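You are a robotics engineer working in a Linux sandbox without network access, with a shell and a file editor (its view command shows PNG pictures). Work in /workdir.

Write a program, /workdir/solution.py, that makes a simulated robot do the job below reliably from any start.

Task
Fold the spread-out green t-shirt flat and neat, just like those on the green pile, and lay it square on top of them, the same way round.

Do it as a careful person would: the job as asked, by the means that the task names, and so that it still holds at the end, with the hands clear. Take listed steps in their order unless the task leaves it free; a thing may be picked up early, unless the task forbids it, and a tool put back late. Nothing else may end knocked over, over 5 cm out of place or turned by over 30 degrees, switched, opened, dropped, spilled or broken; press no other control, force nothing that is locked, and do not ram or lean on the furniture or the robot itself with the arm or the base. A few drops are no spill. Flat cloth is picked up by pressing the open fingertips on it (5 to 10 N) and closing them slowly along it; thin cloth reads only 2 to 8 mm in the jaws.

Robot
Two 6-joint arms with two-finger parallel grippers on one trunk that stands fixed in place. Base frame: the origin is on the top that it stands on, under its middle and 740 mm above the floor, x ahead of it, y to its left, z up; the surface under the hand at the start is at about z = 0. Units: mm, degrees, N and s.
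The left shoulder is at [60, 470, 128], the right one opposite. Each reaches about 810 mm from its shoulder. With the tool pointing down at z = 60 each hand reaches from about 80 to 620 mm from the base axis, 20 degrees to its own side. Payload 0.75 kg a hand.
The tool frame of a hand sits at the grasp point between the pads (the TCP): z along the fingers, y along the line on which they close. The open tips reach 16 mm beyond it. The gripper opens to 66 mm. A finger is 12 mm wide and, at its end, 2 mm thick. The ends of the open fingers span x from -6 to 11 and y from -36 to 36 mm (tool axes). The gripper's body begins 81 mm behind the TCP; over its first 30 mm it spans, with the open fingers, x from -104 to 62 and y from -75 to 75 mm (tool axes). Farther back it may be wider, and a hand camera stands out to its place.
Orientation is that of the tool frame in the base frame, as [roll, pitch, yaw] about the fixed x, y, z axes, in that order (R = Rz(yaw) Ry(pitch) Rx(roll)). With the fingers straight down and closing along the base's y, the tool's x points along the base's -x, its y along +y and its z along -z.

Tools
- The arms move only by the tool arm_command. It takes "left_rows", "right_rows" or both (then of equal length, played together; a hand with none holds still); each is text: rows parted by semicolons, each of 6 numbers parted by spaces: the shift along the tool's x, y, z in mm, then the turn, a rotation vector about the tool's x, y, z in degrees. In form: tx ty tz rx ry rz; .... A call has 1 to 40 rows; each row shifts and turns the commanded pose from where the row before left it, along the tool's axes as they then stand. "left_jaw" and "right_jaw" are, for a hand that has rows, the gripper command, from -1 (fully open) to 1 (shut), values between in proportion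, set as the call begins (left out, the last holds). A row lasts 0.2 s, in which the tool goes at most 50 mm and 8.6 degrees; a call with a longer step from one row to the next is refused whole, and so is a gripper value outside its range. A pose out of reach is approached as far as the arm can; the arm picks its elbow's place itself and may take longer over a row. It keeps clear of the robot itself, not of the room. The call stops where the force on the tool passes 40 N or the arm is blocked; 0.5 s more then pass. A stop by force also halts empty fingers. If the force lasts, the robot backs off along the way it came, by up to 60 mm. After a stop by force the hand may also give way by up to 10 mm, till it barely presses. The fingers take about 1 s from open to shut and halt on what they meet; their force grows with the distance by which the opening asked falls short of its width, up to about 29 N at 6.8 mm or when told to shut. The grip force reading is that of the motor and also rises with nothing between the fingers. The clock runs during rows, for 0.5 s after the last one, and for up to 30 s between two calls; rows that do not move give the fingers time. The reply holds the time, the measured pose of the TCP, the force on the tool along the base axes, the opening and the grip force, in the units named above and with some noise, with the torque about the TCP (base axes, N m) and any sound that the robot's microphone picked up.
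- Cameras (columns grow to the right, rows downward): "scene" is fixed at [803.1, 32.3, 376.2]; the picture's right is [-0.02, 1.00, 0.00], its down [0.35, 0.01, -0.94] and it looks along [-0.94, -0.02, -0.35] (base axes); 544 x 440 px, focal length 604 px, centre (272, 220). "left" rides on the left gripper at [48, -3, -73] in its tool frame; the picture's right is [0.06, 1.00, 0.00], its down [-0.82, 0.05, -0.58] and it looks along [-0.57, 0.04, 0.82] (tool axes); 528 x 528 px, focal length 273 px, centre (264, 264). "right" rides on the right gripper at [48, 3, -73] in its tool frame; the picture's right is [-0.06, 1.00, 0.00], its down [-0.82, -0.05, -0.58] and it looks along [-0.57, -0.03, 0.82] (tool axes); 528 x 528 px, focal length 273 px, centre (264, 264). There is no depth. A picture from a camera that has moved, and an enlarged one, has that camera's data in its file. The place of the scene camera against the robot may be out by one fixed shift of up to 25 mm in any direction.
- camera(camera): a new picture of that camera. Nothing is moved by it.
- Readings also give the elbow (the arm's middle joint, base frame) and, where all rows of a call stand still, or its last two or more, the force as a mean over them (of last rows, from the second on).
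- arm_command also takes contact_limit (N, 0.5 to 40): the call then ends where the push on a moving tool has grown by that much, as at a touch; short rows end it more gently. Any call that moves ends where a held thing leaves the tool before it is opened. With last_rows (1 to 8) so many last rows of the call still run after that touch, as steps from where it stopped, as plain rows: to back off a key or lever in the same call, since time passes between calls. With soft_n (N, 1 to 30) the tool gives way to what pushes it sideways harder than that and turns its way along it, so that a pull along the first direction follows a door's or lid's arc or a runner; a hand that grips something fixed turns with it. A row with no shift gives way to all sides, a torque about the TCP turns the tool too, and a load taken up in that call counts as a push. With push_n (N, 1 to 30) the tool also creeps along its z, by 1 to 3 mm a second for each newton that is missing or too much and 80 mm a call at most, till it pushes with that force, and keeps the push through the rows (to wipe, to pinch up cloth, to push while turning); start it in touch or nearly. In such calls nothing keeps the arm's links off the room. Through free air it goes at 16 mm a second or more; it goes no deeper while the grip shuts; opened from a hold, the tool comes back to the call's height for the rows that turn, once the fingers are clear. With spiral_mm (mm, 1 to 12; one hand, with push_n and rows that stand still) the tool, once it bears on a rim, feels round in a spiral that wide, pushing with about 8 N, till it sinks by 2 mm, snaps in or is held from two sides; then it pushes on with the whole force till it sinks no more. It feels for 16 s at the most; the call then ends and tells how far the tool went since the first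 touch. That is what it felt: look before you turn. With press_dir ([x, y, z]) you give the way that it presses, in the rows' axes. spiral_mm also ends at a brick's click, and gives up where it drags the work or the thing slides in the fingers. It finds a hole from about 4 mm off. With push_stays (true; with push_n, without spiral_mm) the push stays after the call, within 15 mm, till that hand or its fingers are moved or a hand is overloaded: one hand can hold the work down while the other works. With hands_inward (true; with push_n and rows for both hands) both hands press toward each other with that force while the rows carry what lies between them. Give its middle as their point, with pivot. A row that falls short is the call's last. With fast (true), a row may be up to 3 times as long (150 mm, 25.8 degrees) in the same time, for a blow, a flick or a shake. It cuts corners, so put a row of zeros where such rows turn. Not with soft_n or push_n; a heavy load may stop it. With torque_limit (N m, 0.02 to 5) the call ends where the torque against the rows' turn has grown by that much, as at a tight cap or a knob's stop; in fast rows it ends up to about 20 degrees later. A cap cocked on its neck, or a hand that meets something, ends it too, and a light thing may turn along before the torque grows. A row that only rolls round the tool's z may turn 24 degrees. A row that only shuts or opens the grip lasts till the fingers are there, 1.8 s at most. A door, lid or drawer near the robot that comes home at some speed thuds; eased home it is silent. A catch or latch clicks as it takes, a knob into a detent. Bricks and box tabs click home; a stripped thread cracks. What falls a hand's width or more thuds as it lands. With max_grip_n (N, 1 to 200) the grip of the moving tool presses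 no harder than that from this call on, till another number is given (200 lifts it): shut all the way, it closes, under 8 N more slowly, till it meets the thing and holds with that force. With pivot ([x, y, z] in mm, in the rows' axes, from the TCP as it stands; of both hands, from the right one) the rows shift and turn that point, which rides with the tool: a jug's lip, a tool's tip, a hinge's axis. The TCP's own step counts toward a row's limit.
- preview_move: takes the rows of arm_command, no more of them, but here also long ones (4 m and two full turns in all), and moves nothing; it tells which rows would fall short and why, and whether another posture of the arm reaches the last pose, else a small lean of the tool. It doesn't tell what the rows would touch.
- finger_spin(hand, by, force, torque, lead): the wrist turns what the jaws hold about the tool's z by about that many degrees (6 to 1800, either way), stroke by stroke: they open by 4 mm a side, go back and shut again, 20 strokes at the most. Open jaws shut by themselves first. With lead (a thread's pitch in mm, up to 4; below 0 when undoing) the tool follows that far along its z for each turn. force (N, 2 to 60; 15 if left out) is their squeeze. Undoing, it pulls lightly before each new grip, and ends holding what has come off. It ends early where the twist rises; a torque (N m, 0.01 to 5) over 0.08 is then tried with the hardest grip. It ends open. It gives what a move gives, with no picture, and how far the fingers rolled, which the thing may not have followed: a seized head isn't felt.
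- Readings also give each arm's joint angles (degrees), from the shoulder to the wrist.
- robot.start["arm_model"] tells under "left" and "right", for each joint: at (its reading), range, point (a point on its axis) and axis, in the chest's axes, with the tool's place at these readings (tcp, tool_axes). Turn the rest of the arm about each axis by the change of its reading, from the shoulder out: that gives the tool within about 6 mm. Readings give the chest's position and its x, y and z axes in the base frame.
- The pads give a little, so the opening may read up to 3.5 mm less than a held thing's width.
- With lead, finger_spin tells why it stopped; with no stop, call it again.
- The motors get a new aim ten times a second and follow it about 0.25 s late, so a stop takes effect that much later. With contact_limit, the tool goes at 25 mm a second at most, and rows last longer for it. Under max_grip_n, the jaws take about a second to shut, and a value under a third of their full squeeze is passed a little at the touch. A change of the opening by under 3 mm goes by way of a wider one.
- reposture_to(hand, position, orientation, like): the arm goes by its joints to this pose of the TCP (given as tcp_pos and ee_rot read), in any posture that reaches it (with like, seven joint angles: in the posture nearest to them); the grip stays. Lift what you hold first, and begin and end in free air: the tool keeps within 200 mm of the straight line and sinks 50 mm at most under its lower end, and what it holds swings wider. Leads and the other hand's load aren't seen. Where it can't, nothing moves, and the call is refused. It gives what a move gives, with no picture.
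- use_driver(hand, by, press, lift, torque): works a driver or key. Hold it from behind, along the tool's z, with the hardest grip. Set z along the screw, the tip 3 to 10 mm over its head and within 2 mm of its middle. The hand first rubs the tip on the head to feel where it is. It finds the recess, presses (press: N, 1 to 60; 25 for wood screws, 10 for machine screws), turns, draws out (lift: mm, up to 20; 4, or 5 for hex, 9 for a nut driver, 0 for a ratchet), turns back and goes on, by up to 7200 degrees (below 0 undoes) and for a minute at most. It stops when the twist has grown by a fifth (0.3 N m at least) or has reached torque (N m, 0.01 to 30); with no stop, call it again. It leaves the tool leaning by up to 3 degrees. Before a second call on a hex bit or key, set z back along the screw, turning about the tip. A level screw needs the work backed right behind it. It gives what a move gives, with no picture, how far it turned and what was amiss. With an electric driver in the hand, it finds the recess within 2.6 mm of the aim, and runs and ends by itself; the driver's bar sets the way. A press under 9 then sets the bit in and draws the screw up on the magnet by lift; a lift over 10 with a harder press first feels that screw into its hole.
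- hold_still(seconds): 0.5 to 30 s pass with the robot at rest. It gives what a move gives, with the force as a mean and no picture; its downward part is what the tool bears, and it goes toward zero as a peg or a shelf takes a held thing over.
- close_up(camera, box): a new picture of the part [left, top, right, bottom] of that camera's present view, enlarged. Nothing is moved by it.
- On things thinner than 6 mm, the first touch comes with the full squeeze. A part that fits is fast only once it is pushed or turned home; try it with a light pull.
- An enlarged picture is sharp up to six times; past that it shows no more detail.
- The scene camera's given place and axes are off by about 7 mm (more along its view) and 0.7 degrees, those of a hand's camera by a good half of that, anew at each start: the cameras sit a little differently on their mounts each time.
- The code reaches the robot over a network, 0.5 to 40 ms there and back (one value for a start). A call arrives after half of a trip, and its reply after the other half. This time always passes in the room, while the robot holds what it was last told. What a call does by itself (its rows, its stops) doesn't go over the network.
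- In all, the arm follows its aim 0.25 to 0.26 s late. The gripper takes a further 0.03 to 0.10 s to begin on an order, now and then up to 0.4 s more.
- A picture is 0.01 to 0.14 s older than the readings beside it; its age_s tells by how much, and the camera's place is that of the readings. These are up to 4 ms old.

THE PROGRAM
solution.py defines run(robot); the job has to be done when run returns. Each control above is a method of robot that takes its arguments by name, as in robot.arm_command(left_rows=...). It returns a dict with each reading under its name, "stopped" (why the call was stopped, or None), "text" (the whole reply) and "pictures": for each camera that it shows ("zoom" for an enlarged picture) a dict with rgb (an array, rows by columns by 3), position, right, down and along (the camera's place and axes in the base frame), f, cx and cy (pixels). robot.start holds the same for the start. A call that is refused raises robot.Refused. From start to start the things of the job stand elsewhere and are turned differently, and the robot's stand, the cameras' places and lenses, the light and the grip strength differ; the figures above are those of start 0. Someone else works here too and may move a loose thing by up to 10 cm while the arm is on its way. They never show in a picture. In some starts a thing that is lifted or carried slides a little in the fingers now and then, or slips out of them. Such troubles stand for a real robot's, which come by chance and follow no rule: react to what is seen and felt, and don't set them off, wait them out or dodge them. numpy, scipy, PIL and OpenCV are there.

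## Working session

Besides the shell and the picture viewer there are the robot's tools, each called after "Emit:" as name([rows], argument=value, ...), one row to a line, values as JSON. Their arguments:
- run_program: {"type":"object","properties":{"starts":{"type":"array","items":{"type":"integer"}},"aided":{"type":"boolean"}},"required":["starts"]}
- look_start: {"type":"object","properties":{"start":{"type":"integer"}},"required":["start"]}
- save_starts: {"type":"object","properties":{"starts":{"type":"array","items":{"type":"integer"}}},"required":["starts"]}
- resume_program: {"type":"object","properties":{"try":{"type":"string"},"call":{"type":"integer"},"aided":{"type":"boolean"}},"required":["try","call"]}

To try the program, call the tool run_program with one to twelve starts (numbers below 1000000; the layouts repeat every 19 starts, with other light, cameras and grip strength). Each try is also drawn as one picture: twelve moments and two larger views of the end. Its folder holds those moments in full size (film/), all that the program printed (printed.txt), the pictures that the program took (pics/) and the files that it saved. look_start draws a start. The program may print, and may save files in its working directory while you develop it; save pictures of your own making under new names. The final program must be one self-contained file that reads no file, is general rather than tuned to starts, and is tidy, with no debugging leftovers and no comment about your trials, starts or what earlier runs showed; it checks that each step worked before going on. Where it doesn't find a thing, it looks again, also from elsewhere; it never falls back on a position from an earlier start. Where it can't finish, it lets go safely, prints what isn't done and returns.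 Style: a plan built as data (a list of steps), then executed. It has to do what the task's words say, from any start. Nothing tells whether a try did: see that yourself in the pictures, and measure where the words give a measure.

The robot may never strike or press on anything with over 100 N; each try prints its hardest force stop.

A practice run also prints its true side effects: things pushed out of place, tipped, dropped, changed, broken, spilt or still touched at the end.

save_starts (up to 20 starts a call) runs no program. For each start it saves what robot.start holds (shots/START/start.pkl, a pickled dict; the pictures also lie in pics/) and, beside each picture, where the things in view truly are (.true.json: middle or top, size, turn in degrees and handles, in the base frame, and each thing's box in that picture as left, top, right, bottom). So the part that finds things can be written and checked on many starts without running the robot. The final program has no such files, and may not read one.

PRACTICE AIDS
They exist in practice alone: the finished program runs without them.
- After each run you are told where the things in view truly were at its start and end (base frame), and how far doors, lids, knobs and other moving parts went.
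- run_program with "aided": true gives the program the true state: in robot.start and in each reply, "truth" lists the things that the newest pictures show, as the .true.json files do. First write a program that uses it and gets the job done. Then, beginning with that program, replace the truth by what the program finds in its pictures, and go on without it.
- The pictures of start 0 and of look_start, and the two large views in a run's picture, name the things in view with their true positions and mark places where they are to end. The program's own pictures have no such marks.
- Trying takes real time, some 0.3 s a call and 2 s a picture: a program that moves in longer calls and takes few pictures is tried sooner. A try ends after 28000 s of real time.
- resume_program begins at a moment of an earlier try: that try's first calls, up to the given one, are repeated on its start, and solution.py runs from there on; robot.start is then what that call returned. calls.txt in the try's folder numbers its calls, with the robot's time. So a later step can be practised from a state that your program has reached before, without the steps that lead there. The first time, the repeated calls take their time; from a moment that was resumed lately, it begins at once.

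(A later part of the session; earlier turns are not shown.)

```bash
cd /workdir && sed -n 1,420p solution.py
```

```text
"""Fold the spread-out t-shirt like those on the pile and lay it on top of them."""
from collections import namedtuple
from functools import partial

import cv2
import numpy as np
from scipy.optimize import least_squares
from scipy.spatial import cKDTree
from scipy.spatial.transform import Rotation

HANDS = ("left", "right")
SIDE = {"left": 1.0, "right": -1.0}
UP = np.array([0.0, 0.0, 1.0])
DOWN = np.diag([-1.0, 1.0, -1.0])
# In the tool frame: the point between the fingertips, and balls (centre, radius) that enclose the hand.
TIP = np.array([2.5, 0.0, 16.0])
HAND_BALLS = np.array([(0, 0, -160, 70), (0, 40, -95, 60), (0, -40, -95, 60), (-70, 0, -115, 65), (50, 0, -80, 45),
                       (0, 30, -45, 40), (0, -30, -45, 40), (0, 30, -5, 30), (0, -30, -5, 30)], float)
# Of the seven joint readings, those that move.
JOINTS = [0, 1, 3, 4, 5, 6]
FULL_OPENING = 66.0
CLOTH_Z = 3.0
# How far a resting arm hangs below its aim (mm), and how hard it pushes back (N per mm).
SAG, STIFFNESS = 4.0, 2.5
WRIST_TO_TIP = 216.0
# The farthest that the wrist is taken from the shoulder, and the most that it is rolled.
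EASY_REACH, EASY_ROLL = 580.0, 161.0


class Trouble(Exception):
    """A step did not work."""


# ---------------------------------------------------------------- geometry

def turn(vector):
    """Rotation matrix of a rotation vector given in degrees."""
    return cv2.Rodrigues(np.radians(np.asarray(vector, float)))[0]


def turn_of(matrix):
    return Rotation.from_matrix(matrix).as_rotvec(degrees=True)


def unit(vector):
    return np.asarray(vector, float) / np.linalg.norm(vector)


def heading(vector):
    return np.degrees(np.arctan2(vector[1], vector[0]))


def direction(angle):
    return np.array([np.cos(np.radians(angle)), np.sin(np.radians(angle))])


def at(point, z):
    return np.array([point[0], point[1], z], float)


def tool(yaw, lean=(0.0, 0.0)):
    """Fingers down, the camera facing along yaw, then the tips swung out by the vector lean."""
    return turn([lean[1], -lean[0], 0.0]) @ turn(UP * yaw) @ DOWN


def aside(hand):
    return np.array([340.0, SIDE[hand] * 320, 280.0]), tool(-SIDE[hand] * 80)


def blend(a, b, share):
    return a[0] + (b[0] - a[0]) * share, turn(turn_of(b[1] @ a[1].T) * share) @ a[1]


def edge_distance(points, polygon):
    """Signed distance of points from a closed polygon."""
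    side = np.roll(polygon, -1, 0) - polygon
    offset = points[:, None] - polygon
    share = np.clip((offset * side).sum(-1) / (side * side).sum(-1), 0, 1)
    offset = offset - share[..., None] * side
    nearest = (offset * offset).sum(-1).argmin(1)
    offset, side = offset[np.arange(len(points)), nearest], side[nearest]
    return np.hypot(*offset.T) * np.sign(side[:, 0] * offset[:, 1] - side[:, 1] * offset[:, 0])


# ---------------------------------------------------------------- arms

class Arm:
    """Kinematics of one arm, with the errors that the calibration finds."""

    # Usual sizes of the errors: joint offsets, shift of the base, shift and turn of the hand's camera.
    ERROR_SPREAD = np.array([0.6, 0.6, 0.6, 2.5, 2.5, 3.0] + [5.0] * 3 + [2.5] * 3 + [0.3] * 3)

    def __init__(self, start, hand):
        model, chest = start["arm_model"][hand], np.array(start["chest position"])
        self.hand = hand
        self.home = np.array(model["at"])[JOINTS]
        self.limits = np.array(model["range"])[JOINTS]
        self.points = np.array(model["point"])[JOINTS] + chest
        self.axes = np.array([unit(model["axis"][j]) for j in JOINTS])
        self.tcp = np.array(model["tcp"]) + chest
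        self.frame = Rotation.from_matrix(np.array(model["tool_axes"]).T).as_matrix()
        self.shoulder = self.points[1]
        self.errors = np.zeros(15)

    def chain(self, joints):
        """The TCP pose as the motors reckon it, and the joints' points and axes."""
        frame, shift, points, axes = np.eye(3), np.zeros(3), [], []
        for point, axis, angle in zip(self.points, self.axes, joints - self.home):
            points.append(frame @ point + shift)
            axes.append(frame @ axis)
            frame = frame @ turn(axis * angle)
            shift = points[-1] - frame @ point
        return frame @ self.tcp + shift, frame @ self.frame, np.array(points), np.array(axes)

    def solve(self, pose, joints):
        """Joint angles near the given ones for a TCP pose, or None if there are none."""
        for _ in range(40):
            place, frame, points, axes = self.chain(joints)
            miss = np.r_[pose[0] - place, 3.5 * turn_of(pose[1] @ frame.T)]
            if np.linalg.norm(miss) < 0.05:
                return joints
            jacobian = np.c_[np.radians(np.cross(axes, place - points)), 3.5 * axes].T
            step = np.linalg.solve(jacobian.T @ jacobian + 0.01 * np.eye(6), jacobian.T @ miss)
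            joints = joints + step * min(1.0, 20.0 / np.abs(step).max())
        return None

    def tip(self, joints):
        """True pose of the fingertips at these joint readings."""
        place, frame = self.chain(joints + self.errors[:6])[:2]
        return place + self.errors[6:9] + frame @ TIP, frame

    def balls(self, joints):
        """Centres and radii of balls that enclose the forearm and the hand."""
        place, frame, points = self.chain(joints + self.errors[:6])[:3]
        centres = np.vstack([np.linspace(points[2], points[4], 8), place + HAND_BALLS[:, :3] @ frame.T])
        return centres, np.r_[[60.0] * 8, HAND_BALLS[:, 3]]

    def joints_for(self, tip, near, margin=3.0):
        """Joint readings that truly put the fingertips at a pose, or None if out of reach."""
        joints = self.solve((tip[0] - tip[1] @ TIP - self.errors[6:9], tip[1]), near + self.errors[:6])
        if joints is None:
            return None
        joints = joints - self.errors[:6]
        inside = (joints > self.limits[:, 0] + margin) & (joints < self.limits[:, 1] - margin)
        return joints if inside.all() else None


class Hands:
    """Moves the fingertips along true paths in the base frame."""

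    def __init__(self, robot):
        self.robot = robot
        self.reading = robot.start
        self.arms = {hand: Arm(robot.start, hand) for hand in HANDS}
        self.aim = {hand: self.unsagged(hand) for hand in HANDS}
        self.trail = []

    def unsagged(self, hand):
        """What the arm was last told, judged from where it rests: it sags a little below that."""
        joints = self.joints(hand)
        place, frame = self.arms[hand].chain(joints)[:2]
        if np.linalg.norm(turn_of(frame @ DOWN.T)) < 2.0:
            frame = DOWN
        found = self.arms[hand].solve((place + SAG * UP, frame), joints)
        return joints if found is None else found

    def joints(self, hand):
        frame = Rotation.from_euler("xyz", self.reading[hand + "_ee_rot"], degrees=True).as_matrix()
        coarse = np.array(self.reading[hand + "_joint angles"])[JOINTS]
        fine = self.arms[hand].solve((np.array(self.reading[hand + "_tcp_pos"]), frame), coarse)
        return fine if fine is not None and np.abs(fine - coarse).max() < 1 else coarse

    def tip(self, hand):
        return self.arms[hand].tip(self.joints(hand))

    def aimed_tip(self, hand):
        return self.arms[hand].tip(self.aim[hand])

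    def sag(self, hand):
        """How far below their aim the fingertips would hang if nothing bore them."""
        borne = self.reading[hand + "_contact_force"][2]
        return self.aimed_tip(hand)[0][2] - self.tip(hand)[0][2] + borne / STIFFNESS

    def settle_aim(self, hand):
        """A push leaves the aim as far down as the tool has crept."""
        place, frame = self.aimed_tip(hand)
        joints = self.arms[hand].joints_for((at(place, self.tip(hand)[0][2]), frame), self.aim[hand], 0.0)
        self.aim[hand] = self.joints(hand) if joints is None else joints

    def play(self, tracks, **options):
        """Runs tracks of joint angles, one for each hand and all of one length."""
        count = len(next(iter(tracks.values())))
        for first in range(0, count, 40):
            rows = {}
            for hand, track in tracks.items():
                part = [self.aim[hand]] + list(track[first:first + 40])
                poses = [self.arms[hand].chain(joints)[:2] for joints in part]
                steps = [np.r_[a[1].T @ (b[0] - a[0]), turn_of(a[1].T @ b[1])] for a, b in zip(poses, poses[1:])]
                rows[hand + "_rows"] = ";".join(" ".join(f"{v:.3f}" for v in step) for step in steps)
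                self.aim[hand] = part[-1]
            self.reading = self.robot.arm_command(**rows, **options)
            if self.reading["stopped"] or any("out of reach" in key for key in self.reading):
                for hand in tracks:
                    self.aim[hand] = self.joints(hand)
                raise Trouble(f"a move was cut short ({self.reading['stopped'] or 'out of reach'})")

    def follow(self, paths, speed=150.0, **options):
        """Leads the fingertips through lists of poses, in step with each other."""
        tracks = {hand: [] for hand in paths}
        before = {hand: self.aimed_tip(hand) for hand in paths}
        for poses in zip(*paths.values()):
            after = dict(zip(paths, poses))
            rows = max(max(np.linalg.norm(after[h][0] - before[h][0]) / (0.2 * speed),
                           np.linalg.norm(turn_of(after[h][1] @ before[h][1].T)) / 8.0) for h in paths)
            rows = max(1, int(np.ceil(rows - 0.01)))
            for hand, track in tracks.items():
                for row in range(1, rows + 1):
                    pose = blend(before[hand], after[hand], row / rows)
                    joints = self.arms[hand].joints_for(pose, track[-1] if track else self.aim[hand])
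                    if joints is None:
                        raise Trouble(f"the {hand} hand cannot reach {pose[0].round()}")
                    track.append(joints)
            before = after
        self.play(tracks, **options)

    def posture(self, hand, pose):
        """Joint angles for a pose with the elbow up and the wrist bent down, or None."""
        arm = self.arms[hand]
        swing = -SIDE[hand] * heading(pose[0] - arm.shoulder)
        roll = (swing + SIDE[hand] * heading(-pose[1][:, 0]) + 180) % 360 - 180
        for guess in (roll, roll - 360 * np.sign(roll)):
            joints = arm.joints_for(pose, np.array([swing, 0.0, 90.0, 0.0, 80.0, guess]))
            if joints is not None and joints[4] > 5:
                return joints
        return None

    def travel(self, poses, **options):
        """Takes empty hands to poses by their joints, on the simplest route that keeps them apart."""
        goals = {hand: self.posture(hand, pose) for hand, pose in poses.items()}
        for hand, goal in goals.items():
            if goal is None:
                raise Trouble(f"the {hand} hand cannot reach {poses[hand][0].round()}")
        sides = {hand: self.posture(hand, aside(hand)) for hand in HANDS}
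        routes = [first + then for first in [[]] + orders(sides) for then in orders(goals)]
        for leg in min(routes, key=lambda route: self.crowding(route) + 3 * len(route)):
            self.swing(leg, **options)

    def crowding(self, route):
        """How much closer than they should the arms come to each other along a route."""
        joints, gaps = dict(self.aim), []
        for leg in route:
            goals = {**joints, **leg}
            gaps += [self.gap({hand: joints[hand] + share * (goals[hand] - joints[hand]) for hand in HANDS})
                     for share in np.linspace(0, 1, 21)[1:-1]]
            joints = goals
        return (np.maximum(10.0 - np.array(gaps), 0.0) ** 2).sum()

    def gap(self, joints):
        (left, left_radii), (right, right_radii) = (self.arms[hand].balls(joints[hand]) for hand in HANDS)
        return (np.linalg.norm(left[:, None] - right, axis=2) - left_radii[:, None] - right_radii).min()

    def swing(self, goals, **options):
        options = {key: value for key, value in options.items() if key.split("_")[0] in goals}
        for count in range(1, 120):
            tracks = {hand: np.linspace(self.aim[hand], goal, count + 1) for hand, goal in goals.items()}
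            if all(self.is_gentle(hand, track) for hand, track in tracks.items()):
                break
        self.play({hand: track[1:] for hand, track in tracks.items()}, **options)

    def is_gentle(self, hand, track):
        if np.abs(track[1] - track[0]).max() > 12:
            return False
        poses = [self.arms[hand].chain(joints)[:2] for joints in track]
        return all(np.linalg.norm(b[0] - a[0]) < 48 and np.linalg.norm(turn_of(a[1].T @ b[1])) < 8.4
                   for a, b in zip(poses, poses[1:]))

    def stay(self, hands, rows=1, **options):
        self.play({hand: [self.aim[hand]] * rows for hand in hands}, **options)


def orders(goals):
    """The ways in which hands can go to their goals: together or one after the other."""
    singly = [{hand: goal} for hand, goal in goals.items()]
    return [[goals], singly, singly[::-1]]


def jaws(hands, opening):
    return {hand + "_jaw": 1.0 - 2.0 * opening / FULL_OPENING for hand in hands}


# ---------------------------------------------------------------- pictures

FINGER_IN_PICTURE = np.array([[0, 215], [182, 186], [203, 240], [135, 450], [120, 528], [0, 528]]) / 528.0


class View:
    """A picture of a hand camera, sorted into cloth, background and what the robot hides."""

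    def __init__(self, hands, hand):
        picture = hands.robot.camera(camera=hand)["pictures"][hand]
        self.arm, self.joints = hands.arms[hand], hands.joints(hand)
        self.rgb, self.focal = picture["rgb"], picture["f"]
        self.middle = np.array([picture["cx"], picture["cy"]])
        place, frame = self.arm.chain(self.joints)[:2]
        axes = Rotation.from_matrix(np.c_[picture["right"], picture["down"], picture["along"]]).as_matrix()
        self.mount = frame.T @ (picture["position"] - place), frame.T @ axes
        red, green, blue = cv2.split(cv2.GaussianBlur(self.rgb.astype(np.float32), (0, 0), 0.8))
        self.cloth = ((green - red) > 0.11 * (green + red + 20)) & (green > blue)
        self.print = self.enclosed() & (red > 0.62 * green) & (red > 0.8 * np.median(np.r_[green[self.cloth], 255]))
        self.hidden = np.zeros(self.cloth.shape, np.uint8)
        for finger in (FINGER_IN_PICTURE, FINGER_IN_PICTURE * [-1, 1] + [1, 0]):
            cv2.fillPoly(self.hidden, [np.int32(finger * self.cloth.shape[::-1])], 1)
        other = HANDS[hand == "left"]
        self.hide_arm(hands.arms[other], hands.joints(other))

    def outlines(self):
        lines = cv2.findContours(self.cloth.astype(np.uint8), cv2.RETR_EXTERNAL, cv2.CHAIN_APPROX_NONE)[0]
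        return [line[:, 0] for line in lines if cv2.contourArea(line) > 600]

    def enclosed(self):
        """All that lies well within the outlines of the cloth."""
        filled = cv2.fillPoly(np.zeros(self.cloth.shape, np.uint8), self.outlines(), 1)
        return cv2.erode(filled, np.ones((9, 9), np.uint8)) > 0

    def hide_points(self, points):
        pixels, depth = self.project(points)
        if (depth > 20).sum() > 2:
            cv2.fillConvexPoly(self.hidden, cv2.convexHull(np.int32(np.clip(pixels[depth > 20], -9e3, 9e3))), 1)

    def hide_arm(self, arm, joints):
        for centre, radius in zip(*arm.balls(joints)):
            pixel, depth = self.project(centre)
            if depth > radius and np.abs(pixel).max() < 2000:
                cv2.circle(self.hidden, tuple(int(v) for v in pixel), int(1.2 * self.focal * radius / depth), 1, -1)

    def camera(self, errors=None):
        errors = self.arm.errors if errors is None else errors
        place, frame = self.arm.chain(self.joints + errors[:6])[:2]
        return place + errors[6:9] + frame @ (self.mount[0] + errors[9:12]), frame @ turn(errors[12:]) @ self.mount[1]

    def project(self, points):
        place, axes = self.camera()
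        local = (points - place) @ axes
        return self.middle + self.focal * local[..., :2] / np.maximum(local[..., 2:], 1.0), local[..., 2]

    def on_plane(self, pixels, z, errors=None):
        place, axes = self.camera(errors)
        rays = np.c_[(pixels - self.middle) / self.focal, np.ones(len(pixels))] @ axes.T
        return place[:2] + rays[:, :2] * ((z - place[2]) / np.minimum(rays[:, 2:], -1e-3))

    def sample(self, image, points, outside=0):
        pixels, depth = self.project(points)
        pixels[depth < 20] = -9
        pixels = np.clip(pixels - 0.5, -9, 9999).astype(np.float32)
        return cv2.remap(np.float32(image), pixels[..., 0], pixels[..., 1], cv2.INTER_LINEAR, borderValue=outside)

    def edge_pixels(self):
        """Pixels on the outer edge of the cloth that nothing hides."""
        pixels = np.vstack(self.outlines() + [np.zeros((0, 2), int)])
        blocked = cv2.dilate(self.hidden, np.ones((5, 5), np.uint8), borderValue=1)
        return pixels[blocked[pixels[:, 1], pixels[:, 0]] == 0] + 0.5


class TopView:
    """Several views merged on a level plane; rows run along x and columns along y."""

    CORNER = np.array([-80.0, -500.0])
    SIZE = np.array([780.0, 1300.0])

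    def __init__(self, views, z=CLOTH_Z, cell=2.0, agreement=0.5):
        self.cell = cell
        cells = np.stack(np.indices((self.SIZE / cell).astype(int)), -1)
        points = np.dstack([self.place(cells), np.full(cells.shape[:2], z)])
        votes, weight = 0.0, 0.0
        for view in views:
            offset = points - view.camera()[0]
            sharpness = (offset[..., 2] ** 2 / (offset * offset).sum(-1)) ** 3
            share = (view.sample(view.hidden, points, 1) == 0) * sharpness
            votes = votes + share * view.sample(view.cloth, points)
            weight = weight + share
        self.seen = weight > 0.004
        self.cloth = self.seen & (votes > agreement * weight)

    def place(self, cells):
        return self.CORNER + np.asarray(cells) * self.cell

    def cells(self, places):
        return (np.asarray(places) - self.CORNER) / self.cell

    def erase(self, polygon, margin):
        """Takes away the cloth within a polygon and a margin round it."""
        corners, mask = [np.int32(self.cells(polygon)[:, ::-1].round())], self.cloth.astype(np.uint8)
        self.cloth = cv2.polylines(cv2.fillPoly(mask, corners, 0), corners, True, 0, int(2 * margin / self.cell)) > 0

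    def patches(self, least_area=8000.0):
        """Outlines of the pieces of cloth, the largest first."""
        mask = cv2.morphologyEx(self.cloth.astype(np.uint8), cv2.MORPH_OPEN, np.ones((3, 3), np.uint8))
        lines = cv2.findContours(mask, cv2.RETR_EXTERNAL, cv2.CHAIN_APPROX_NONE)[0]
        lines = sorted(lines, key=cv2.contourArea, reverse=True)
        return [self.place(line[:, 0, ::-1]) for line in lines if cv2.contourArea(line) * self.cell ** 2 > least_area]


# ---------------------------------------------------------------- the shirt

class Frame:
    """A place and heading on the table: u runs along the heading, v to its left."""

    def __init__(self, origin, angle):
        self.origin, self.angle = np.array(origin, float), angle
        self.axes = np.array([direction(angle), direction(angle + 90)])

    def world(self, local):
        return self.origin + np.asarray(local, float) @ self.axes

    def local(self, world):
        return (np.asarray(world)[..., :2] - self.origin) @ self.axes.T


# Half the outline of a common t-shirt in units of its length, from the hem's middle round to the neck's.
TEE = np.array([[0, 0], [0, 0.37], [0.59, 0.37], [0.55, 0.46], [0.76, 0.57], [0.85, 0.42], [0.90, 0.33],
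```

```bash
cd /workdir && sed -n 420,800p solution.py
```

```text
TEE = np.array([[0, 0], [0, 0.37], [0.59, 0.37], [0.55, 0.46], [0.76, 0.57], [0.85, 0.42], [0.90, 0.33],
                [0.975, 0.145], [1.0, 0.12], [0.975, 0.075], [0.965, 0]])
HEM_CORNER, CUFF_TOP, NECK_PEAK = 1, 4, 8


def whole(half):
    return np.vstack([half, half[-2:0:-1] * [1, -1]])


def find_tee(views, halves):
    """The frame and half outline, out of those offered, that best cover the cloth."""
    top = TopView(views, cell=10.0)
    evidence = np.float32(np.where(top.cloth, 1.0, -1.0) * top.seen)
    best = (-np.inf, None, None)
    for half in halves:
        centre = np.array([half[:, 0].max() / 2, 0.0])
        for angle in range(-180, 180, 6):
            corners = Frame((0, 0), angle).world(whole(half) - centre) / top.cell + 40
            stencil = cv2.fillPoly(np.zeros((81, 81), np.float32), [np.int32(corners[:, ::-1] * 16)], 1.0, shift=4)
            _, score, _, cell = cv2.minMaxLoc(cv2.filter2D(evidence, -1, stencil, borderType=cv2.BORDER_CONSTANT))
            score /= stencil.sum() ** 0.5
            if score > best[0]:
                best = score, Frame(top.place(cell[::-1]) - centre[0] * direction(angle), angle), half
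    return best[1:]


def calibrate(arms, views):
    """Fits the errors of both arms together with the spread shirt's frame and outline."""
    frame, guess = find_tee(views, [TEE * length for length in (380, 415, 450, 490, 530)])
    edges = []
    for view in views:
        pixels = view.edge_pixels()
        pixels = pixels[np.abs(edge_distance(frame.local(view.on_plane(pixels, CLOTH_Z)), whole(guess))) < 70]
        edges.append(pixels[::max(1, len(pixels) // 70)])

    def unpack(x):
        errors = dict(zip(HANDS, x[:30].reshape(2, 15) * Arm.ERROR_SPREAD))
        half = guess * (1 + 0.05 * x[33]) + 5.0 * x[34:].reshape(-1, 2) * (guess != 0)
        return errors, Frame(frame.origin + 30 * x[30:32], frame.angle + 5 * x[32]), half

    def misses(x):
        errors, shirt, half = unpack(x)
        points = [view.on_plane(pixels, CLOTH_Z, errors[view.arm.hand]) for view, pixels in zip(views, edges)]
        return edge_distance(shirt.local(np.vstack(points)), whole(half))

    x = np.zeros(34 + guess.size)
    for spread in (20.0, 8.0, 3.0, 1.5):
        def cost(x):
            miss = misses(x) / spread
            return np.r_[0.6 * np.sign(miss) * np.sqrt(np.log1p(miss * miss)), x]
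        x = least_squares(cost, x, method="lm", max_nfev=10 * len(x), xtol=1e-3, ftol=1e-3).x
    errors, shirt, half = unpack(x)
    for hand in HANDS:
        arms[hand].errors = errors[hand]
    fits = [np.median(np.abs(part)) if len(part) else np.inf
            for part in np.split(misses(x), np.cumsum([len(pixels) for pixels in edges])[:-1])]
    return shirt, half, np.array(fits)


def fit_outline(points, polygon, frame, turning=True):
    """The frame near the given one in which the points lie best on the polygon."""
    def moved(x):
        return Frame(frame.origin + x[:2], frame.angle + 0.3 * x[2] * turning)

    def misses(x):
        return np.r_[edge_distance(moved(x - 100).local(points), polygon), 0.01 * (x - 100)]

    x = np.full(3, 100.0)
    for spread in (25.0, 5.0):
        x = least_squares(misses, x, loss="cauchy", f_scale=spread).x
    return moved(x - 100)


def middle_of(points):
    return np.array(cv2.minAreaRect(np.float32(points))[0])


def extreme(points, way):
    return points[np.argmax(points @ np.asarray(way, float))]


def edge_at(points, through, way):
    """The last of the outline's points on the line that runs through a point in a way."""
    way = unit(way)
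    near = points[np.abs((points - through) @ [-way[1], way[0]]) < 2.5]
    if not len(near):
        raise Trouble("the cloth does not lie where it should")
    return extreme(near, way)


def middle_line(points, stations):
    """How far to the left the middle between an outline's sides lies at these places along it."""
    return np.mean([edge_at(points, (u, 0), (0, side))[1] for u in stations for side in (1, -1)])


def slant_of(points):
    """The heading of the middle between the sides of an outline that lies about the origin."""
    stations = np.array([40, 52, 64, 76])
    return heading([2 * stations.mean(), middle_line(points, stations) - middle_line(points, -stations)])


# ---------------------------------------------------------------- looking

# Fingertip place, yaw and lean of the left hand for looking; the right hand mirrors them.
SURVEY = [((200, 350, 170), -140, (25, -30)),
          ((460, 320, 210), -120, (15, 0)),
          ((450, 330, 190), -90, (-20, -40)),
          ((190, 210, 180), -90, (35, 10)),
          ((190, 340, 190), -20, (-30, -25)),
          ((190, 340, 380), -10, (0, -25))]
OVERVIEW = [((400, 165, 350), -175, (33, 0)), ((230, 165, 350), -175, (33, 0))]


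def look_pose(hand, place, yaw, lean):
    side = SIDE[hand]
    return np.array(place) * [1, side, 1], tool(side * yaw, np.array(lean) * [1, side])


def look_from(hands, stations):
    views = []
    for station in stations:
        hands.travel({hand: look_pose(hand, *station) for hand in HANDS}, **jaws(HANDS, FULL_OPENING))
        views += [View(hands, hand) for hand in HANDS]
    return views


def look_down_on(hands, place):
    """Views of the left hand: one at a slant, then straight down on both sides of a place."""
    side = 1 if place[1] > 300 else -1
    slant = at(place - [0, side * 215], 190), tool(side * 90)
    hands.travel({"left": slant, "right": aside("right")}, **jaws(HANDS, FULL_OPENING))
    views = [View(hands, "left")]
    for yaw in (side * 90.0, -side * 90.0):
        frame = tool(yaw, -35 * direction(yaw))
        poses = [(at(place - 110 * direction(yaw), z), frame) for z in range(370, 200, -20)]
        poses = [pose for pose in poses if hands.posture("left", pose) is not None]
        if not poses:
            raise Trouble("the pile is out of reach")
        hands.travel({"left": poses[0]}, **jaws(["left"], FULL_OPENING))
        views.append(View(hands, "left"))
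    return views


def find_print(views, near):
    """The height at which the views agree on the print of a shirt, and the print's points."""
    grid = near + (np.stack(np.indices((160, 160)), -1) - 80) * 1.5
    masks = [cv2.GaussianBlur(np.float32(view.print), (0, 0), 1.0) for view in views]

    def seen_at(z):
        points = np.dstack([grid, np.full(grid.shape[:2], z)])
        return np.array([view.sample(mask, points) for view, mask in zip(views, masks)])

    def agreement(z):
        seen = seen_at(z)
        return seen.min(0).sum() / (seen.max(0).sum() + 1)

    height = max(np.arange(16.0, 150.0), key=agreement)
    points = grid[seen_at(height).min(0) > 0.3]
    if len(points) < 80:
        raise Trouble("no folded shirt shows its print there")
    return height, points


class Pile:
    """The top of the pile: u runs from its middle toward the fold, away from the collar.

    At first sight the print, which lies toward the fold, tells which way that is; later the sight before does."""

    def __init__(self, views, near, before):
        self.top, self.print = find_print(views, near)
        mark = self.print.mean(0)
        patches = TopView(views[1:], self.top - 8, 1.5, agreement=0.9).patches()
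        patches = [line for line in patches if cv2.pointPolygonTest(np.float32(line), tuple(mark), False) > 0]
        if not patches:
            raise Trouble("the pile's outline is not clear")
        middle, _, angle = cv2.minAreaRect(np.float32(patches[0]))
        toward_fold = mark - middle if before is None else before.frame.axes[0]
        angle = max(angle + np.arange(-360, 360, 90), key=lambda a: direction(a) @ toward_fold)
        angle += slant_of(Frame(middle, angle).local(patches[0]))
        self.frame = Frame(middle, (angle + 180) % 360 - 180)
        self.length, self.width = np.ptp(self.frame.local(patches[0]), axis=0)
        if not (150 < self.length < 300 and 130 < self.width < 260):
            raise Trouble("what was taken for the pile is not the size of a folded shirt")

    def box(self, margin):
        corners = np.array([[1, 1], [1, -1], [-1, -1], [-1, 1]]) * (np.array([self.length, self.width]) / 2 + margin)
        return np.array([at(corner, z) for corner in self.frame.world(corners) for z in (0, self.top)])


# ---------------------------------------------------------------- handling cloth

PRESS = 7.0
TRUNK_CLEARANCE = 95.0
# What the jaws read at the most with nothing in them, and at the least on all layers of the cross fold.
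EMPTY, ALL_LAYERS = 0.7, 4.8
# A pinch across the cloth's edge: the inner finger lands a bite inside it, the outer one on the table.
# With scoop the hand moves that far inward as it shuts, so that the outer finger does all the gathering.
# The shut jaws have to read at least the thickness.
Grip = namedtuple("Grip", "edge inward yaw opening bite lean z scoop thickness", defaults=(0.0, CLOTH_Z, 0.0, EMPTY))
# Where a pinched edge is laid, over what height and with what swing away from the trunk, and the hand's pose there.
Lay = namedtuple("Lay", "end height yaw lean swing", defaults=(0.0, 0.0))
# Shares of the way and of the height: an arc lifts a flap clear, a roll keeps what lies on it shut in.
ARC = [(0.06, 0.25), (0.28, 0.75), (0.5, 1.0), (0.72, 0.8), (0.94, 0.3), (1.0, 0.0)]
ROLL = [(0.04, 0.5), (0.22, 0.95), (0.5, 1.0), (0.78, 0.85), (0.96, 0.35), (1.0, 0.0)]


def lean_of(frame):
    return np.degrees(np.arccos(min(1.0, -frame[2, 2]))) * frame[:2, 2] / max(np.hypot(*frame[:2, 2]), 1e-6)


def reaching(hands, hand, place, yaw, lean=(0.0, 0.0), level=False):
    """The tool pose at a place, leaning out no more than the arm needs to reach it.

    With level, the lean keeps both fingertips at one height."""
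    shoulder = hands.arms[hand].shoulder
    outward = unit((place - shoulder)[:2])
    if level and abs(direction(yaw) @ outward) > 0.5:
        outward = direction(yaw) * np.sign(direction(yaw) @ outward)
    for extra in np.arange(0.0, 80.0, 0.5):
        frame = tool(yaw, np.asarray(lean) + extra * outward)
        if np.linalg.norm(place - WRIST_TO_TIP * frame[:, 2] - shoulder) < EASY_REACH:
            return np.asarray(place, float), frame
    raise Trouble(f"the {hand} hand cannot reach {np.round(place)}")


def move(hands, *stages, **options):
    """Leads the hands through stages, each of which gives a pose for every moving hand."""
    hands.follow({hand: [stage[hand] for stage in stages] for hand in stages[0]}, **options)


def grip_pose(hands, hand, grip, height):
    place = at(grip.edge + grip.inward * (grip.bite - grip.opening / 2), grip.z + height)
    return reaching(hands, hand, place, grip.yaw, grip.lean * direction(grip.yaw), level=height < 40)


def sighted(view, grip, outline):
    """The grip moved onto the edge that a close view shows, if the cloth still lies as it did."""
    points = view.on_plane(view.edge_pixels(), grip.z)
    across = (points - grip.edge) @ grip.inward
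    beside = (points - grip.edge) @ [-grip.inward[1], grip.inward[0]]
    close = across[(np.abs(beside) < 6) & (np.abs(across) < 20)]
    known = outline[np.linalg.norm(outline - grip.edge, axis=1) < 70]
    if not len(close) or np.median(cKDTree(points).query(known)[0]) > 25:
        raise Trouble("the shirt has been moved")
    return grip._replace(edge=grip.edge + np.median(close) * grip.inward)


def hover(hands, grips):
    """Brings the open fingertips close over the grips, making up for how far the arms fall short."""
    above = {hand: grip_pose(hands, hand, grip, 26) for hand, grip in grips.items()}
    openings = {key: value for hand, grip in grips.items() for key, value in jaws([hand], grip.opening).items()}
    move(hands, above, speed=100.0, **openings)
    close = {}
    for hand, grip in grips.items():
        place, frame = grip_pose(hands, hand, grip, 9)
        shortfall = np.clip(above[hand][0] - hands.tip(hand)[0], -10, [10, 10, 4])
        close[hand] = place + shortfall - 8 * frame[:, 2] * [1, 1, 0], frame
    move(hands, close, speed=60.0)


def press_and_shut(hands, hand, grip):
    """Gives the point of the cloth on which the inner fingertip came down."""
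    press = dict(push_n=PRESS, press_dir=[float(-z) for z in hands.tip(hand)[1][2]])
    for _ in range(5):
        hands.stay([hand], 6, **press)
        if hands.reading[hand + "_contact_force"][2] > PRESS:
            break
    held = hands.tip(hand)[0][:2] + grip.inward * grip.opening / 2
    if grip.scoop:
        hands.settle_aim(hand)
        place, frame = hands.aimed_tip(hand)
        path = [(place + at(grip.inward * grip.scoop * share, 0), frame) for share in (0.5, 1.0, 1.0, 1.0, 1.0)]
        hands.follow({hand: path}, **press, **jaws([hand], 0))
    else:
        hands.stay([hand], 2, **press, **jaws([hand], 0))
    hands.settle_aim(hand)
    check_held(hands, [hand], grip.thickness)
    return held


def pinch(job, grips):
    """Pinches the cloth's edge with both hands, deeper at each new attempt; gives the points held."""
    hands = job.hands
    hands.travel({hand: grip_pose(hands, hand, grips[hand], 70) for hand in HANDS}, **jaws(HANDS, FULL_OPENING))
    more = 5.0 * job.attempt
    grips = {hand: grip._replace(opening=grip.opening + more, bite=grip.bite + more) for hand, grip in grips.items()}
    grips = {hand: sighted(job.view(hand), grip, job.outline) for hand, grip in grips.items()}
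    hover(hands, grips)
    held = {hand: press_and_shut(hands, hand, grip) for hand, grip in grips.items()}
    hands.trail = [{hand: (hands.aimed_tip(hand)[0] + 15 * UP, hands.aimed_tip(hand)[1]) for hand in HANDS}]
    return held


def check_held(hands, holding, thickness=EMPTY):
    for hand in holding:
        if hands.reading[hand + "_width"] < thickness:
            raise Trouble(f"the {hand} hand holds too little cloth")


def carry(hands, *stages, **options):
    move(hands, *stages, **options)
    hands.trail += stages
    check_held(hands, HANDS)


def steer(hands, *stages, **options):
    """Carries from stage to stage, making up for how far the soft arms trail sideways."""
    for stage in stages:
        lags = np.array([hands.aimed_tip(hand)[0] - hands.tip(hand)[0] for hand in HANDS])[:, :2]
        across = unit((stage["left"][0] - stage["right"][0])[:2])
        lags = np.clip(lags - np.outer((lags - lags.mean(0)) @ across, across), -25, 25)
        ahead = {hand: (stage[hand][0] + at(lag, 0), stage[hand][1]) for hand, lag in zip(HANDS, lags)}
        carry(hands, ahead, **options)


def shifted(hands, hand, shift, lean_kept=1.0):
    """The pose at which a hand aims, shifted, and leaning farther out if it has to."""
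    place, frame = hands.aimed_tip(hand)
    lean = lean_of(frame)
    yaw = heading(-(turn([-lean[1], lean[0], 0.0]) @ frame)[:, 0])
    return reaching(hands, hand, place + shift, yaw, lean_kept * lean)


def let_go(hands, opening, away, lean_kept=1.0):
    """Opens the jaws a little, draws them off the cloth's edge and lifts them."""
    hands.trail = []
    hands.stay(HANDS, 1, **jaws(HANDS, opening))
    move(hands, {hand: shifted(hands, hand, at(away, 22)) for hand in HANDS},
         {hand: shifted(hands, hand, at(away, 80), lean_kept) for hand in HANDS})


def back_out(hands):
    """Takes what is still held back the way it came, lets it go and lifts the hands off it."""
    trail, hands.trail = hands.trail, []
    if trail:
        move(hands, *trail[::-1], speed=110.0)
    hands.stay(HANDS, 1, **jaws(HANDS, FULL_OPENING))
    rises = {hand: 110 - hands.aimed_tip(hand)[0][2] for hand in HANDS}
    if max(rises.values()) > 0:
        move(hands, {hand: shifted(hands, hand, rise * UP) for hand, rise in rises.items() if rise > 0})


def fold_over(hands, grips, lays, arc, low, away):
    """Takes the pinched edge over to where it is to lie and lets it go."""
    starts = {hand: hands.tip(hand)[0][:2] for hand in HANDS}
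    leans = {hand: lean_of(hands.aimed_tip(hand)[1]) @ direction(grips[hand].yaw) for hand in HANDS}

    def pose(hand, share, lift):
        grip, lay = grips[hand], lays[hand]
        place = starts[hand] + share * (lay.end - starts[hand])
        place[0] += lay.swing * np.interp(share, (0.28, 0.72, 0.94, 1.0), (0, 1, 0.8, 0))
        yaw = grip.yaw + share * (lay.yaw - grip.yaw)
        lean = (leans[hand] + share * (lay.lean - leans[hand])) * direction(yaw)
        lean[0] = min(lean[0], (place[0] - TRUNK_CLEARANCE) / 3.7)
        return reaching(hands, hand, at(place, CLOTH_Z + low * share + lift * lay.height), yaw, lean)

    stages = [{hand: pose(hand, *point) for hand in HANDS} for point in arc]
    carry(hands, *stages[:2], speed=110.0)
    carry(hands, *stages[2:], speed=110.0)
    let_go(hands, 24, away * unit(sum(lays[hand].end - starts[hand] for hand in HANDS)))


class Tow:
    """Both hands hold the folded shirt by the ends of its cross fold and draw it along."""

    def __init__(self, job, line):
        """Line is 0 if the left hand takes the shirt's left corner, and -180 if it takes the right one."""
        hands, frame, points = job.hands, job.frame, job.points()
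        self.hands, self.line, self.length = hands, line, np.ptp(points[:, 0])
        middle = middle_line(points, points[:, 0].max() - np.array([40, 60, 80]))
        off_middle = job.fold_line - 18 - 4 * job.attempt
        self.grips = {}
        for hand, side in SIDE.items():
            corner = side * direction(line)[0]
            edge = frame.world(edge_at(points, (0, middle + corner * off_middle), (1, 0)))
            self.grips[hand] = Grip(edge, job.way(180), frame.angle - 90, 56, 38, lean=22.0 if corner > 0 else -12.0,
                                    z=12.0, scoop=25.0, thickness=ALL_LAYERS - 1.5 * job.attempt)
        pinch(job, self.grips)
        tips = [hands.tip(hand)[0][:2] for hand in HANDS]
        self.span = np.linalg.norm(tips[0] - tips[1]) / 2
        self.start = Frame(np.mean(tips, 0), frame.angle)
```

```bash
cd /workdir && sed -n 800,1184p solution.py
```

```text
        self.start = Frame(np.mean(tips, 0), frame.angle)

    def stage(self, place, angle, z, lean=0.0, taut=3.0):
        """The middle of the fold at a place, with the shirt heading along angle."""
        poses = {}
        for hand, side in SIDE.items():
            tip = at(Frame(place, angle + self.line).world([0, side * (self.span + taut)]), z)
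            yaw = side * min(side * (angle - 90), EASY_ROLL + side * heading(tip - self.hands.arms[hand].shoulder))
            tilt = self.grips[hand].lean * direction(angle - 90) - lean * direction(angle)
            poses[hand] = reaching(self.hands, hand, tip, yaw, tilt)
        return poses

    def set_down(self, target, z, lean):
        """Leaves the fold's edge at the target's origin."""
        steer(self.hands, self.stage(target.world([-14, 0]), target.angle, z, lean, taut=0.0), speed=90.0)
        let_go(self.hands, 44, 20 * target.axes[0], 0.8)


# ---------------------------------------------------------------- the job

# The face-down shirt has its neck this far from the trunk and its side this far from the pile.
NECK_X, PILE_GAP = 74.0, 70.0
# The farthest from its shoulder that a hand can pinch.
FAR_REACH = 722.0
# Cloth that goes into the round of a fold: at the sleeve and across the shirt.
SLEEVE_ALLOWANCE, CROSS_ALLOWANCE = 15.0, 60.0
# How far the round of a fold bulges beyond its line: at the sides and at the cross fold.
SIDE_BULGE, CROSS_BULGE = 3.5, 5.0
ROLL_HEIGHT = 105.0
# Where the cross fold is left between the two quarter turns.
SIDEWAYS = Frame((258.0, 45.0), 90.0)
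# Both hands reach over a pile at this y; it is pushed with the fingertips at this height.
PILE_WITHIN_REACH, PUSH_Z = 193.0, 10.0
# A shirt that is drawn in from the right trails crookedly; its fold is aimed off by this much.
AIM_OFF, AIM_TURN = -5.0, -2.0


class Job:
    """What is known of the shirt and the pile.

    The shirt's frame has u running from the hem to the collar while it lies spread face up,
    from the collar to the hem once it lies face down, and from the collar to the cross fold at last."""

    def __init__(self, hands):
        self.hands, self.attempt = hands, 0
        self.frame = self.half = self.outline = self.pile = self.pile_home = None
        self.level, self.askew = CLOTH_Z, False

    @property
    def length(self):
        return self.half[NECK_PEAK, 0]

    @property
    def fold_line(self):
        """How far from the shirt's middle line its sides are folded."""
        return self.pile.width / 2 - SIDE_BULGE

    def points(self):
        return self.frame.local(self.outline)

    def way(self, angle):
        return direction(self.frame.angle + angle)

    def view(self, hand):
        view = View(self.hands, hand)
        view.hide_points(self.pile.box(10))
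        return view

    def see_shirt(self, level):
        """The outline of the shirt on the table, whose edge lies at about this level."""
        for stations in (OVERVIEW, SURVEY):
            views = look_from(self.hands, stations)
            for view in views:
                view.hide_points(self.pile.box(10))
            patches = TopView(views, level, 1.5).patches()
            if patches:
                return patches[0]
        raise Trouble("the shirt is not to be seen")

    def see_pile(self, near):
        """The top of the pile, sought at a place and then on either side of it."""
        for shift in (0.0, -70.0, 70.0):
            try:
                return Pile(look_down_on(self.hands, near + [0, shift]), near + [0, shift], self.pile)
            except Trouble as trouble:
                reason = trouble
        raise reason

    def accept(self, frame, outline, level):
        self.frame, self.outline, self.level = frame, outline, level

    def find_again(self):
        """Finds the pile and the shirt afresh, and makes sure that the shirt has kept its shape."""
        if self.pile is None or self.outline is None:
            return
        self.pile = self.see_pile(self.pile.frame.origin)
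        shape, outline = self.points()[::6], self.see_shirt(self.level)
        guess = Frame(self.frame.origin + middle_of(outline) - middle_of(self.outline), self.frame.angle)
        frame = fit_outline(outline[::3], shape, guess)
        if np.percentile(np.abs(edge_distance(frame.local(outline), shape)), 80) > 20:
            raise Trouble("the shirt has lost its shape")
        self.accept(frame, outline, self.level)


def survey(job):
    """Finds the spread shirt, the errors of the arms and the pile; each new attempt looks from higher up."""
    stations = [(np.add(place, [0, 0, 20 * job.attempt]), yaw, lean) for place, yaw, lean in SURVEY]
    views = look_from(job.hands, stations)
    frame, job.half, fits = calibrate(job.hands.arms, views)
    if np.sort(fits)[-2] > 3.0:
        raise Trouble("the views of the shirt do not agree")
    corners = frame.world(whole(job.half))
    top = TopView(views, 30.0, 4.0, agreement=0.7)
    top.erase(corners, 30.0)
    patches = top.patches()
    if not patches:
        raise Trouble("the pile is not to be seen")
    job.pile = job.see_pile(middle_of(patches[0]))
    sides = zip(corners, np.roll(corners, -1, 0))
    job.accept(frame, np.vstack([np.linspace(a, b, 200, endpoint=False) for a, b in sides]), CLOTH_Z)


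def face_down_frame(job):
    """Where the shirt is to lie face down: clear of the trunk and of the pile."""
    return Frame((NECK_X, min(0.0, job.pile.box(0)[:, 1].min() - PILE_GAP - job.half[HEM_CORNER, 1])), 0.0)


def turn_over(job):
    """Hangs the shirt from its shoulders and lays it face down with the collar toward the robot."""
    hands, shirt = job.hands, job.frame
    top_edge = job.half[CUFF_TOP:NECK_PEAK][::-1]
    v = job.half[HEM_CORNER, 1] + 29
    u = np.interp(v, top_edge[:, 1], top_edge[:, 0])
    held = pinch(job, {hand: Grip(shirt.world([u, side * v]), job.way(180 + side * 12), shirt.angle - side * 78, 40, 27)
                       for hand, side in SIDE.items()})
    span = np.linalg.norm(held["left"] - held["right"]) / 2
    start = (held["left"] + held["right"]) / 2
    end = face_down_frame(job).world([job.length - u, 0])

    def stage(x, z, lean, share=1.0, taut=8.0):
        line = Frame((x, start[1] + share * (end[1] - start[1])), (1 - share) * shirt.angle)
        tips = {hand: at(line.world([0, side * (span + taut)]), z) for hand, side in SIDE.items()}
        return {hand: reaching(hands, hand, tip, line.angle - SIDE[hand] * 90, (lean, 0)) for hand, tip in tips.items()}

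    carry(hands, stage(start[0] + 10, 50, 0, 0.0, 0.0))
    carry(hands, stage(start[0], 200, 25, 0.4), stage(start[0] + 20, 330, 50), stage(end[0] + u + 30, u + 25, 72))
    carry(hands, stage(end[0] + u / 2 + 50, u / 2 + 20, 45), stage(end[0] + 60, 50, 25), stage(end[0] + 5, 30, 25))
    carry(hands, stage(end[0], 12, 25, taut=-3.0), speed=80.0)
    let_go(hands, 30, (-24, 0))


def check_face_down(job):
    """Sets the frame on the middle line of the face-down shirt."""
    outline, shape = job.see_shirt(CLOTH_Z), whole(job.half) * [-1, 1] + [job.length, 0]
    points = outline[::3]
    body = fit_outline(points, shape, face_down_frame(job))
    local = body.local(points)
    if np.percentile(np.abs(edge_distance(local, shape)), 80) > 35:
        raise Trouble("the shirt does not lie spread face down")
    collar = fit_outline(points[(local[:, 0] < 90) & (np.abs(local[:, 1]) < 150)], shape, body, False)
    hem = fit_outline(points[local[:, 0] > job.length - 120], shape, body, False)
    neck = body.world(np.clip(body.local(collar.origin), -10, 10))
    job.accept(Frame(neck, heading(hem.world([job.length - 60, 0]) - neck)), outline, CLOTH_Z)


def fold_side(job, hand):
    """Folds a side with its sleeve onto the back: the near hand takes the hem, the other one the sleeve."""
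    hands, frame, points = job.hands, job.frame, job.points()
    side, other, line = SIDE[hand], HANDS[hand == "left"], job.fold_line
    hem = edge_at(points, extreme(points, (1, side)) - [18, 0], (0, side))
    widest = min(job.half[CUFF_TOP, 1] - 32, (side * points[:, 1]).max() - 18)
    for v in np.linspace(widest, line, 45):
        sleeve = edge_at(points, (0, side * v), (-1, 0))
        if np.linalg.norm(frame.world(sleeve) - hands.arms[other].shoulder[:2]) < FAR_REACH:
            break
    grips = {hand: Grip(frame.world(hem), job.way(-side * 90), frame.angle, 36, 23),
             other: Grip(frame.world(sleeve), job.way(-side * 18), frame.angle + side * 72, 38, 25)}
    held = pinch(job, grips)

    def lay(holder, allowance=0.0, twist=0.0, lean=0.0, swing=0.0):
        u, v = frame.local(held[holder]) * [1, side]
        end = frame.world([u, side * (2 * line + allowance - v)])
        return Lay(end, 0.92 * (v - line), grips[holder].yaw - side * twist, lean, swing)

    fold_over(hands, grips, {hand: lay(hand), other: lay(other, SLEEVE_ALLOWANCE, 130, 32, 35)}, ARC, 16, 8)


def check_side(job, hand):
    """Follows the shirt by the half that was not touched."""
    side, outline = SIDE[hand], job.see_shirt(6.0)
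    frame = fit_outline(outline[side * job.frame.local(outline)[:, 1] < -20][::3], job.points()[::6], job.frame)
    if abs((side * frame.local(outline)[:, 1]).max() - job.pile.width / 2) > 45:
        raise Trouble(f"the {hand} side does not lie folded in")
    job.accept(frame, outline, 6.0)


def collar_frame(job):
    """Where the collar is to lie once the upper half is folded over, facing the cross fold."""
    middle = middle_line(job.points(), job.length - np.array([60, 100, 140]))
    return Frame(job.frame.world([2 * job.pile.length + CROSS_ALLOWANCE, middle]), job.frame.angle + 180)


def fold_top(job):
    """Rolls the upper half over the lower one, which brings the print and the collar on top."""
    frame, points, collar = job.frame, job.points(), collar_frame(job)
    grips = {}
    for hand, side in SIDE.items():
        shoulder = edge_at(points, (0, edge_at(points, (50, 0), (0, side))[1] - side * 16), (-1, 0))
        grips[hand] = Grip(frame.world(shoulder), job.way(-side * 15), frame.angle - side * 105, 50, 36, 30, 6.0)
    held = pinch(job, grips)
    middle, lays = middle_line(points, (50, 80, 110)) - 3, {}
    for hand, side in SIDE.items():
        u, v = frame.local(held[hand])
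        lays[hand] = Lay(collar.world([u, middle - v - side * 4]), ROLL_HEIGHT, frame.angle - side * 78, 30)
    fold_over(job.hands, grips, lays, ROLL, 26, 20)


def check_folded(job, frame, level):
    """The shirt has to lie in this frame and be of about the size of those on the pile."""
    outline = job.see_shirt(level)
    if np.abs(np.ptp(frame.local(outline), axis=0) - [job.pile.length, job.pile.width]).max() > 65:
        raise Trouble("the shirt is not folded to the size of the others")
    job.accept(frame, outline, level)


def check_top(job):
    check_folded(job, collar_frame(job), 12.0)


def turn_sideways(job):
    """Draws the folded shirt flat through a quarter turn, as far as the hands can go round each other."""
    tow = Tow(job, -180)
    start = tow.start
    first, last = start.world([15, 0]), SIDEWAYS.world([-35, 0])
    carry(job.hands, tow.stage(start.origin, start.angle, 26, taut=0.0), tow.stage(first, start.angle, 26), speed=60.0)
    turning = zip(np.linspace(first, last, 21), np.linspace(start.angle, SIDEWAYS.angle - 5, 21))
    carry(job.hands, *[tow.stage(place, angle, 26) for place, angle in turning][1:], speed=60.0)
    tow.set_down(SIDEWAYS, 24, 0)


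def check_sideways(job):
    check_folded(job, Frame(SIDEWAYS.world([-job.pile.length, 0]), SIDEWAYS.angle), 14.0)


def slide_pile(job, goal):
    """Pushes the pile sideways by its lowest shirt until its middle is at the goal.

    The fingers come loose between stretches, so that they do not wedge the pile down."""
    hands, pile, start = job.hands, job.pile, job.pile.frame
    shift, twist = goal.origin - start.origin, goal.angle - start.angle

    def stage(gap, height):
        """A stage beside the pile, raised by as much as the arm now sags."""
        way = np.sign(shift[1]) * pile.frame.axes[1]
        place = at(pile.frame.origin - way * (pile.width / 2 + gap), height + np.clip(hands.sag("left"), -3, 15))
        return {"left": reaching(hands, "left", place, heading(way), 27 * way)}

    hands.travel({**stage(40, 125), "right": aside("right")}, **jaws(HANDS, FULL_OPENING))
    move(hands, stage(35, 28), speed=100.0)
    move(hands, stage(35, PUSH_Z), stage(25, PUSH_Z), speed=60.0)
    for share in np.linspace(0, 1, int(np.linalg.norm(shift) / 70) + 2)[1:]:
        loose = stage(18, PUSH_Z)
        pile.frame = Frame(start.origin + share * shift, start.angle + share * twist)
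        move(hands, loose, stage(-1, PUSH_Z), speed=60.0)
    move(hands, stage(25, PUSH_Z), stage(35, PUSH_Z + 15), stage(45, 145), speed=110.0)


def is_within_reach(pile):
    return pile.frame.origin[1] < PILE_WITHIN_REACH + 25


def draw_pile_in(job):
    """Brings the pile to where both hands reach over it."""
    job.pile = job.see_pile(job.pile.frame.origin)
    job.pile_home = job.pile_home or job.pile.frame
    if not is_within_reach(job.pile):
        slide_pile(job, Frame((job.pile_home.origin[0], PILE_WITHIN_REACH), job.pile_home.angle))


def check_pile_in(job):
    job.pile = job.see_pile(job.pile.frame.origin)
    if not is_within_reach(job.pile):
        raise Trouble("the pile has not come within reach")


def lay_on_pile(job):
    """Lifts the fold, leads the shirt round in front of the pile and draws it up onto the top."""
    hands, pile = job.hands, job.pile
    tow = Tow(job, 0)
    target = Frame(pile.frame.world([pile.length / 2, AIM_OFF]), pile.frame.angle + AIM_TURN)
    start, z = tow.start, tow.length - 75

    def along(u, v, height, angle=0.0, lean=0.0):
        """A stage measured from the middle of the pile's near edge."""
        return tow.stage(target.world([u - pile.length, v]), target.angle + angle, height, lean)

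    lifted, beside = start.world([-0.7 * z, 0]), target.world([-50 - pile.length, -165])
    carry(hands, tow.stage(start.origin, start.angle, 40, taut=0.0),
          tow.stage(start.world([-0.35 * z, 0]), start.angle, 0.7 * z), tow.stage(lifted, start.angle, z), speed=130.0)
    carry(hands, tow.stage((lifted + beside) / 2, (start.angle + target.angle) / 2, z), along(-50, -165, z, -3),
          along(-50, 25, z, -5), speed=100.0)
    steer(hands, along(-35, 0, z), along(30, 0, z), along(110, 0, pile.top + 85), speed=90.0)
    steer(hands, along(pile.length - 45, 0, pile.top + 60, lean=15), speed=90.0)
    tow.set_down(Frame(target.world([-CROSS_BULGE, 0]), target.angle), pile.top + 26, 15)


def check_on_pile(job):
    """The top has to be higher now, with its print where that of the shirt beneath was."""
    pile = job.pile
    laid = job.see_pile(pile.frame.origin)
    shift = pile.frame.local(laid.print).mean(0) - pile.frame.local(pile.print).mean(0)
    if laid.top < pile.top + 12:
        raise Trouble("the shirt does not lie on the pile")
    job.outline = None
    job.askew = np.linalg.norm(shift) > 28 or abs(heading(pile.frame.axes @ laid.frame.axes[0])) > 10


def put_pile_back(job):
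    if job.pile_home is not None and np.linalg.norm(job.pile.frame.origin - job.pile_home.origin) > 25:
        slide_pile(job, Frame(job.pile_home.origin, job.pile_home.angle + 3))


def check_pile_back(job):
    job.pile.frame = Frame(job.see_pile(job.pile_home.origin).frame.origin, job.pile_home.angle)
    if np.linalg.norm(job.pile.frame.origin - job.pile_home.origin) > 30:
        raise Trouble("the pile is not back in its place")


def clear_hands(job):
    job.hands.travel({hand: aside(hand) for hand in HANDS}, **jaws(HANDS, FULL_OPENING))


# ---------------------------------------------------------------- the plan

Step = namedtuple("Step", "name act check", defaults=(None,))
ATTEMPTS = 3

PLAN = [Step("find the shirt and the pile", survey),
        Step("turn the shirt face down", turn_over, check_face_down),
        Step("fold the left side in", partial(fold_side, hand="left"), partial(check_side, hand="left")),
        Step("fold the right side in", partial(fold_side, hand="right"), partial(check_side, hand="right")),
        Step("fold the upper half over", fold_top, check_top),
        Step("turn the folded shirt sideways", turn_sideways, check_sideways),
        Step("draw the pile within reach", draw_pile_in, check_pile_in),
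        Step("lay the shirt on the pile", lay_on_pile, check_on_pile),
        Step("put the pile back", put_pile_back, check_pile_back),
        Step("take the hands clear", clear_hands)]


def perform(job, step, troubles):
    """Does a step and checks it; after a mishap it backs out, looks again and tries anew."""
    for job.attempt in range(ATTEMPTS):
        if job.attempt:
            back_out(job.hands)
            job.find_again()
        try:
            step.act(job)
            if step.check:
                step.check(job)
            return
        except troubles as trouble:
            print(f"While trying to {step.name}: {trouble}.")
    raise Trouble(f"{ATTEMPTS} attempts failed")


def give_up(job, troubles):
    """Lets go and leaves the pile in its place, as far as that can be done."""
    for action in (lambda: back_out(job.hands), lambda: job.hands.stay(HANDS, 1, **jaws(HANDS, FULL_OPENING)),
                   lambda: put_pile_back(job), lambda: clear_hands(job)):
        try:
            action()
        except troubles as trouble:
            print(f"While giving up: {trouble}.")


def run(robot):
    job, troubles = Job(Hands(robot)), (Trouble, robot.Refused)
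    for number, step in enumerate(PLAN):
        try:
            perform(job, step, troubles)
        except troubles as trouble:
            give_up(job, troubles)
            print(f"Gave up, as {trouble}. Not done: " + "; ".join(left.name for left in PLAN[number:]) + ".")
            return
    print("Not done: the shirt lies askew on the pile." if job.askew else "The shirt lies folded on the pile.")
```

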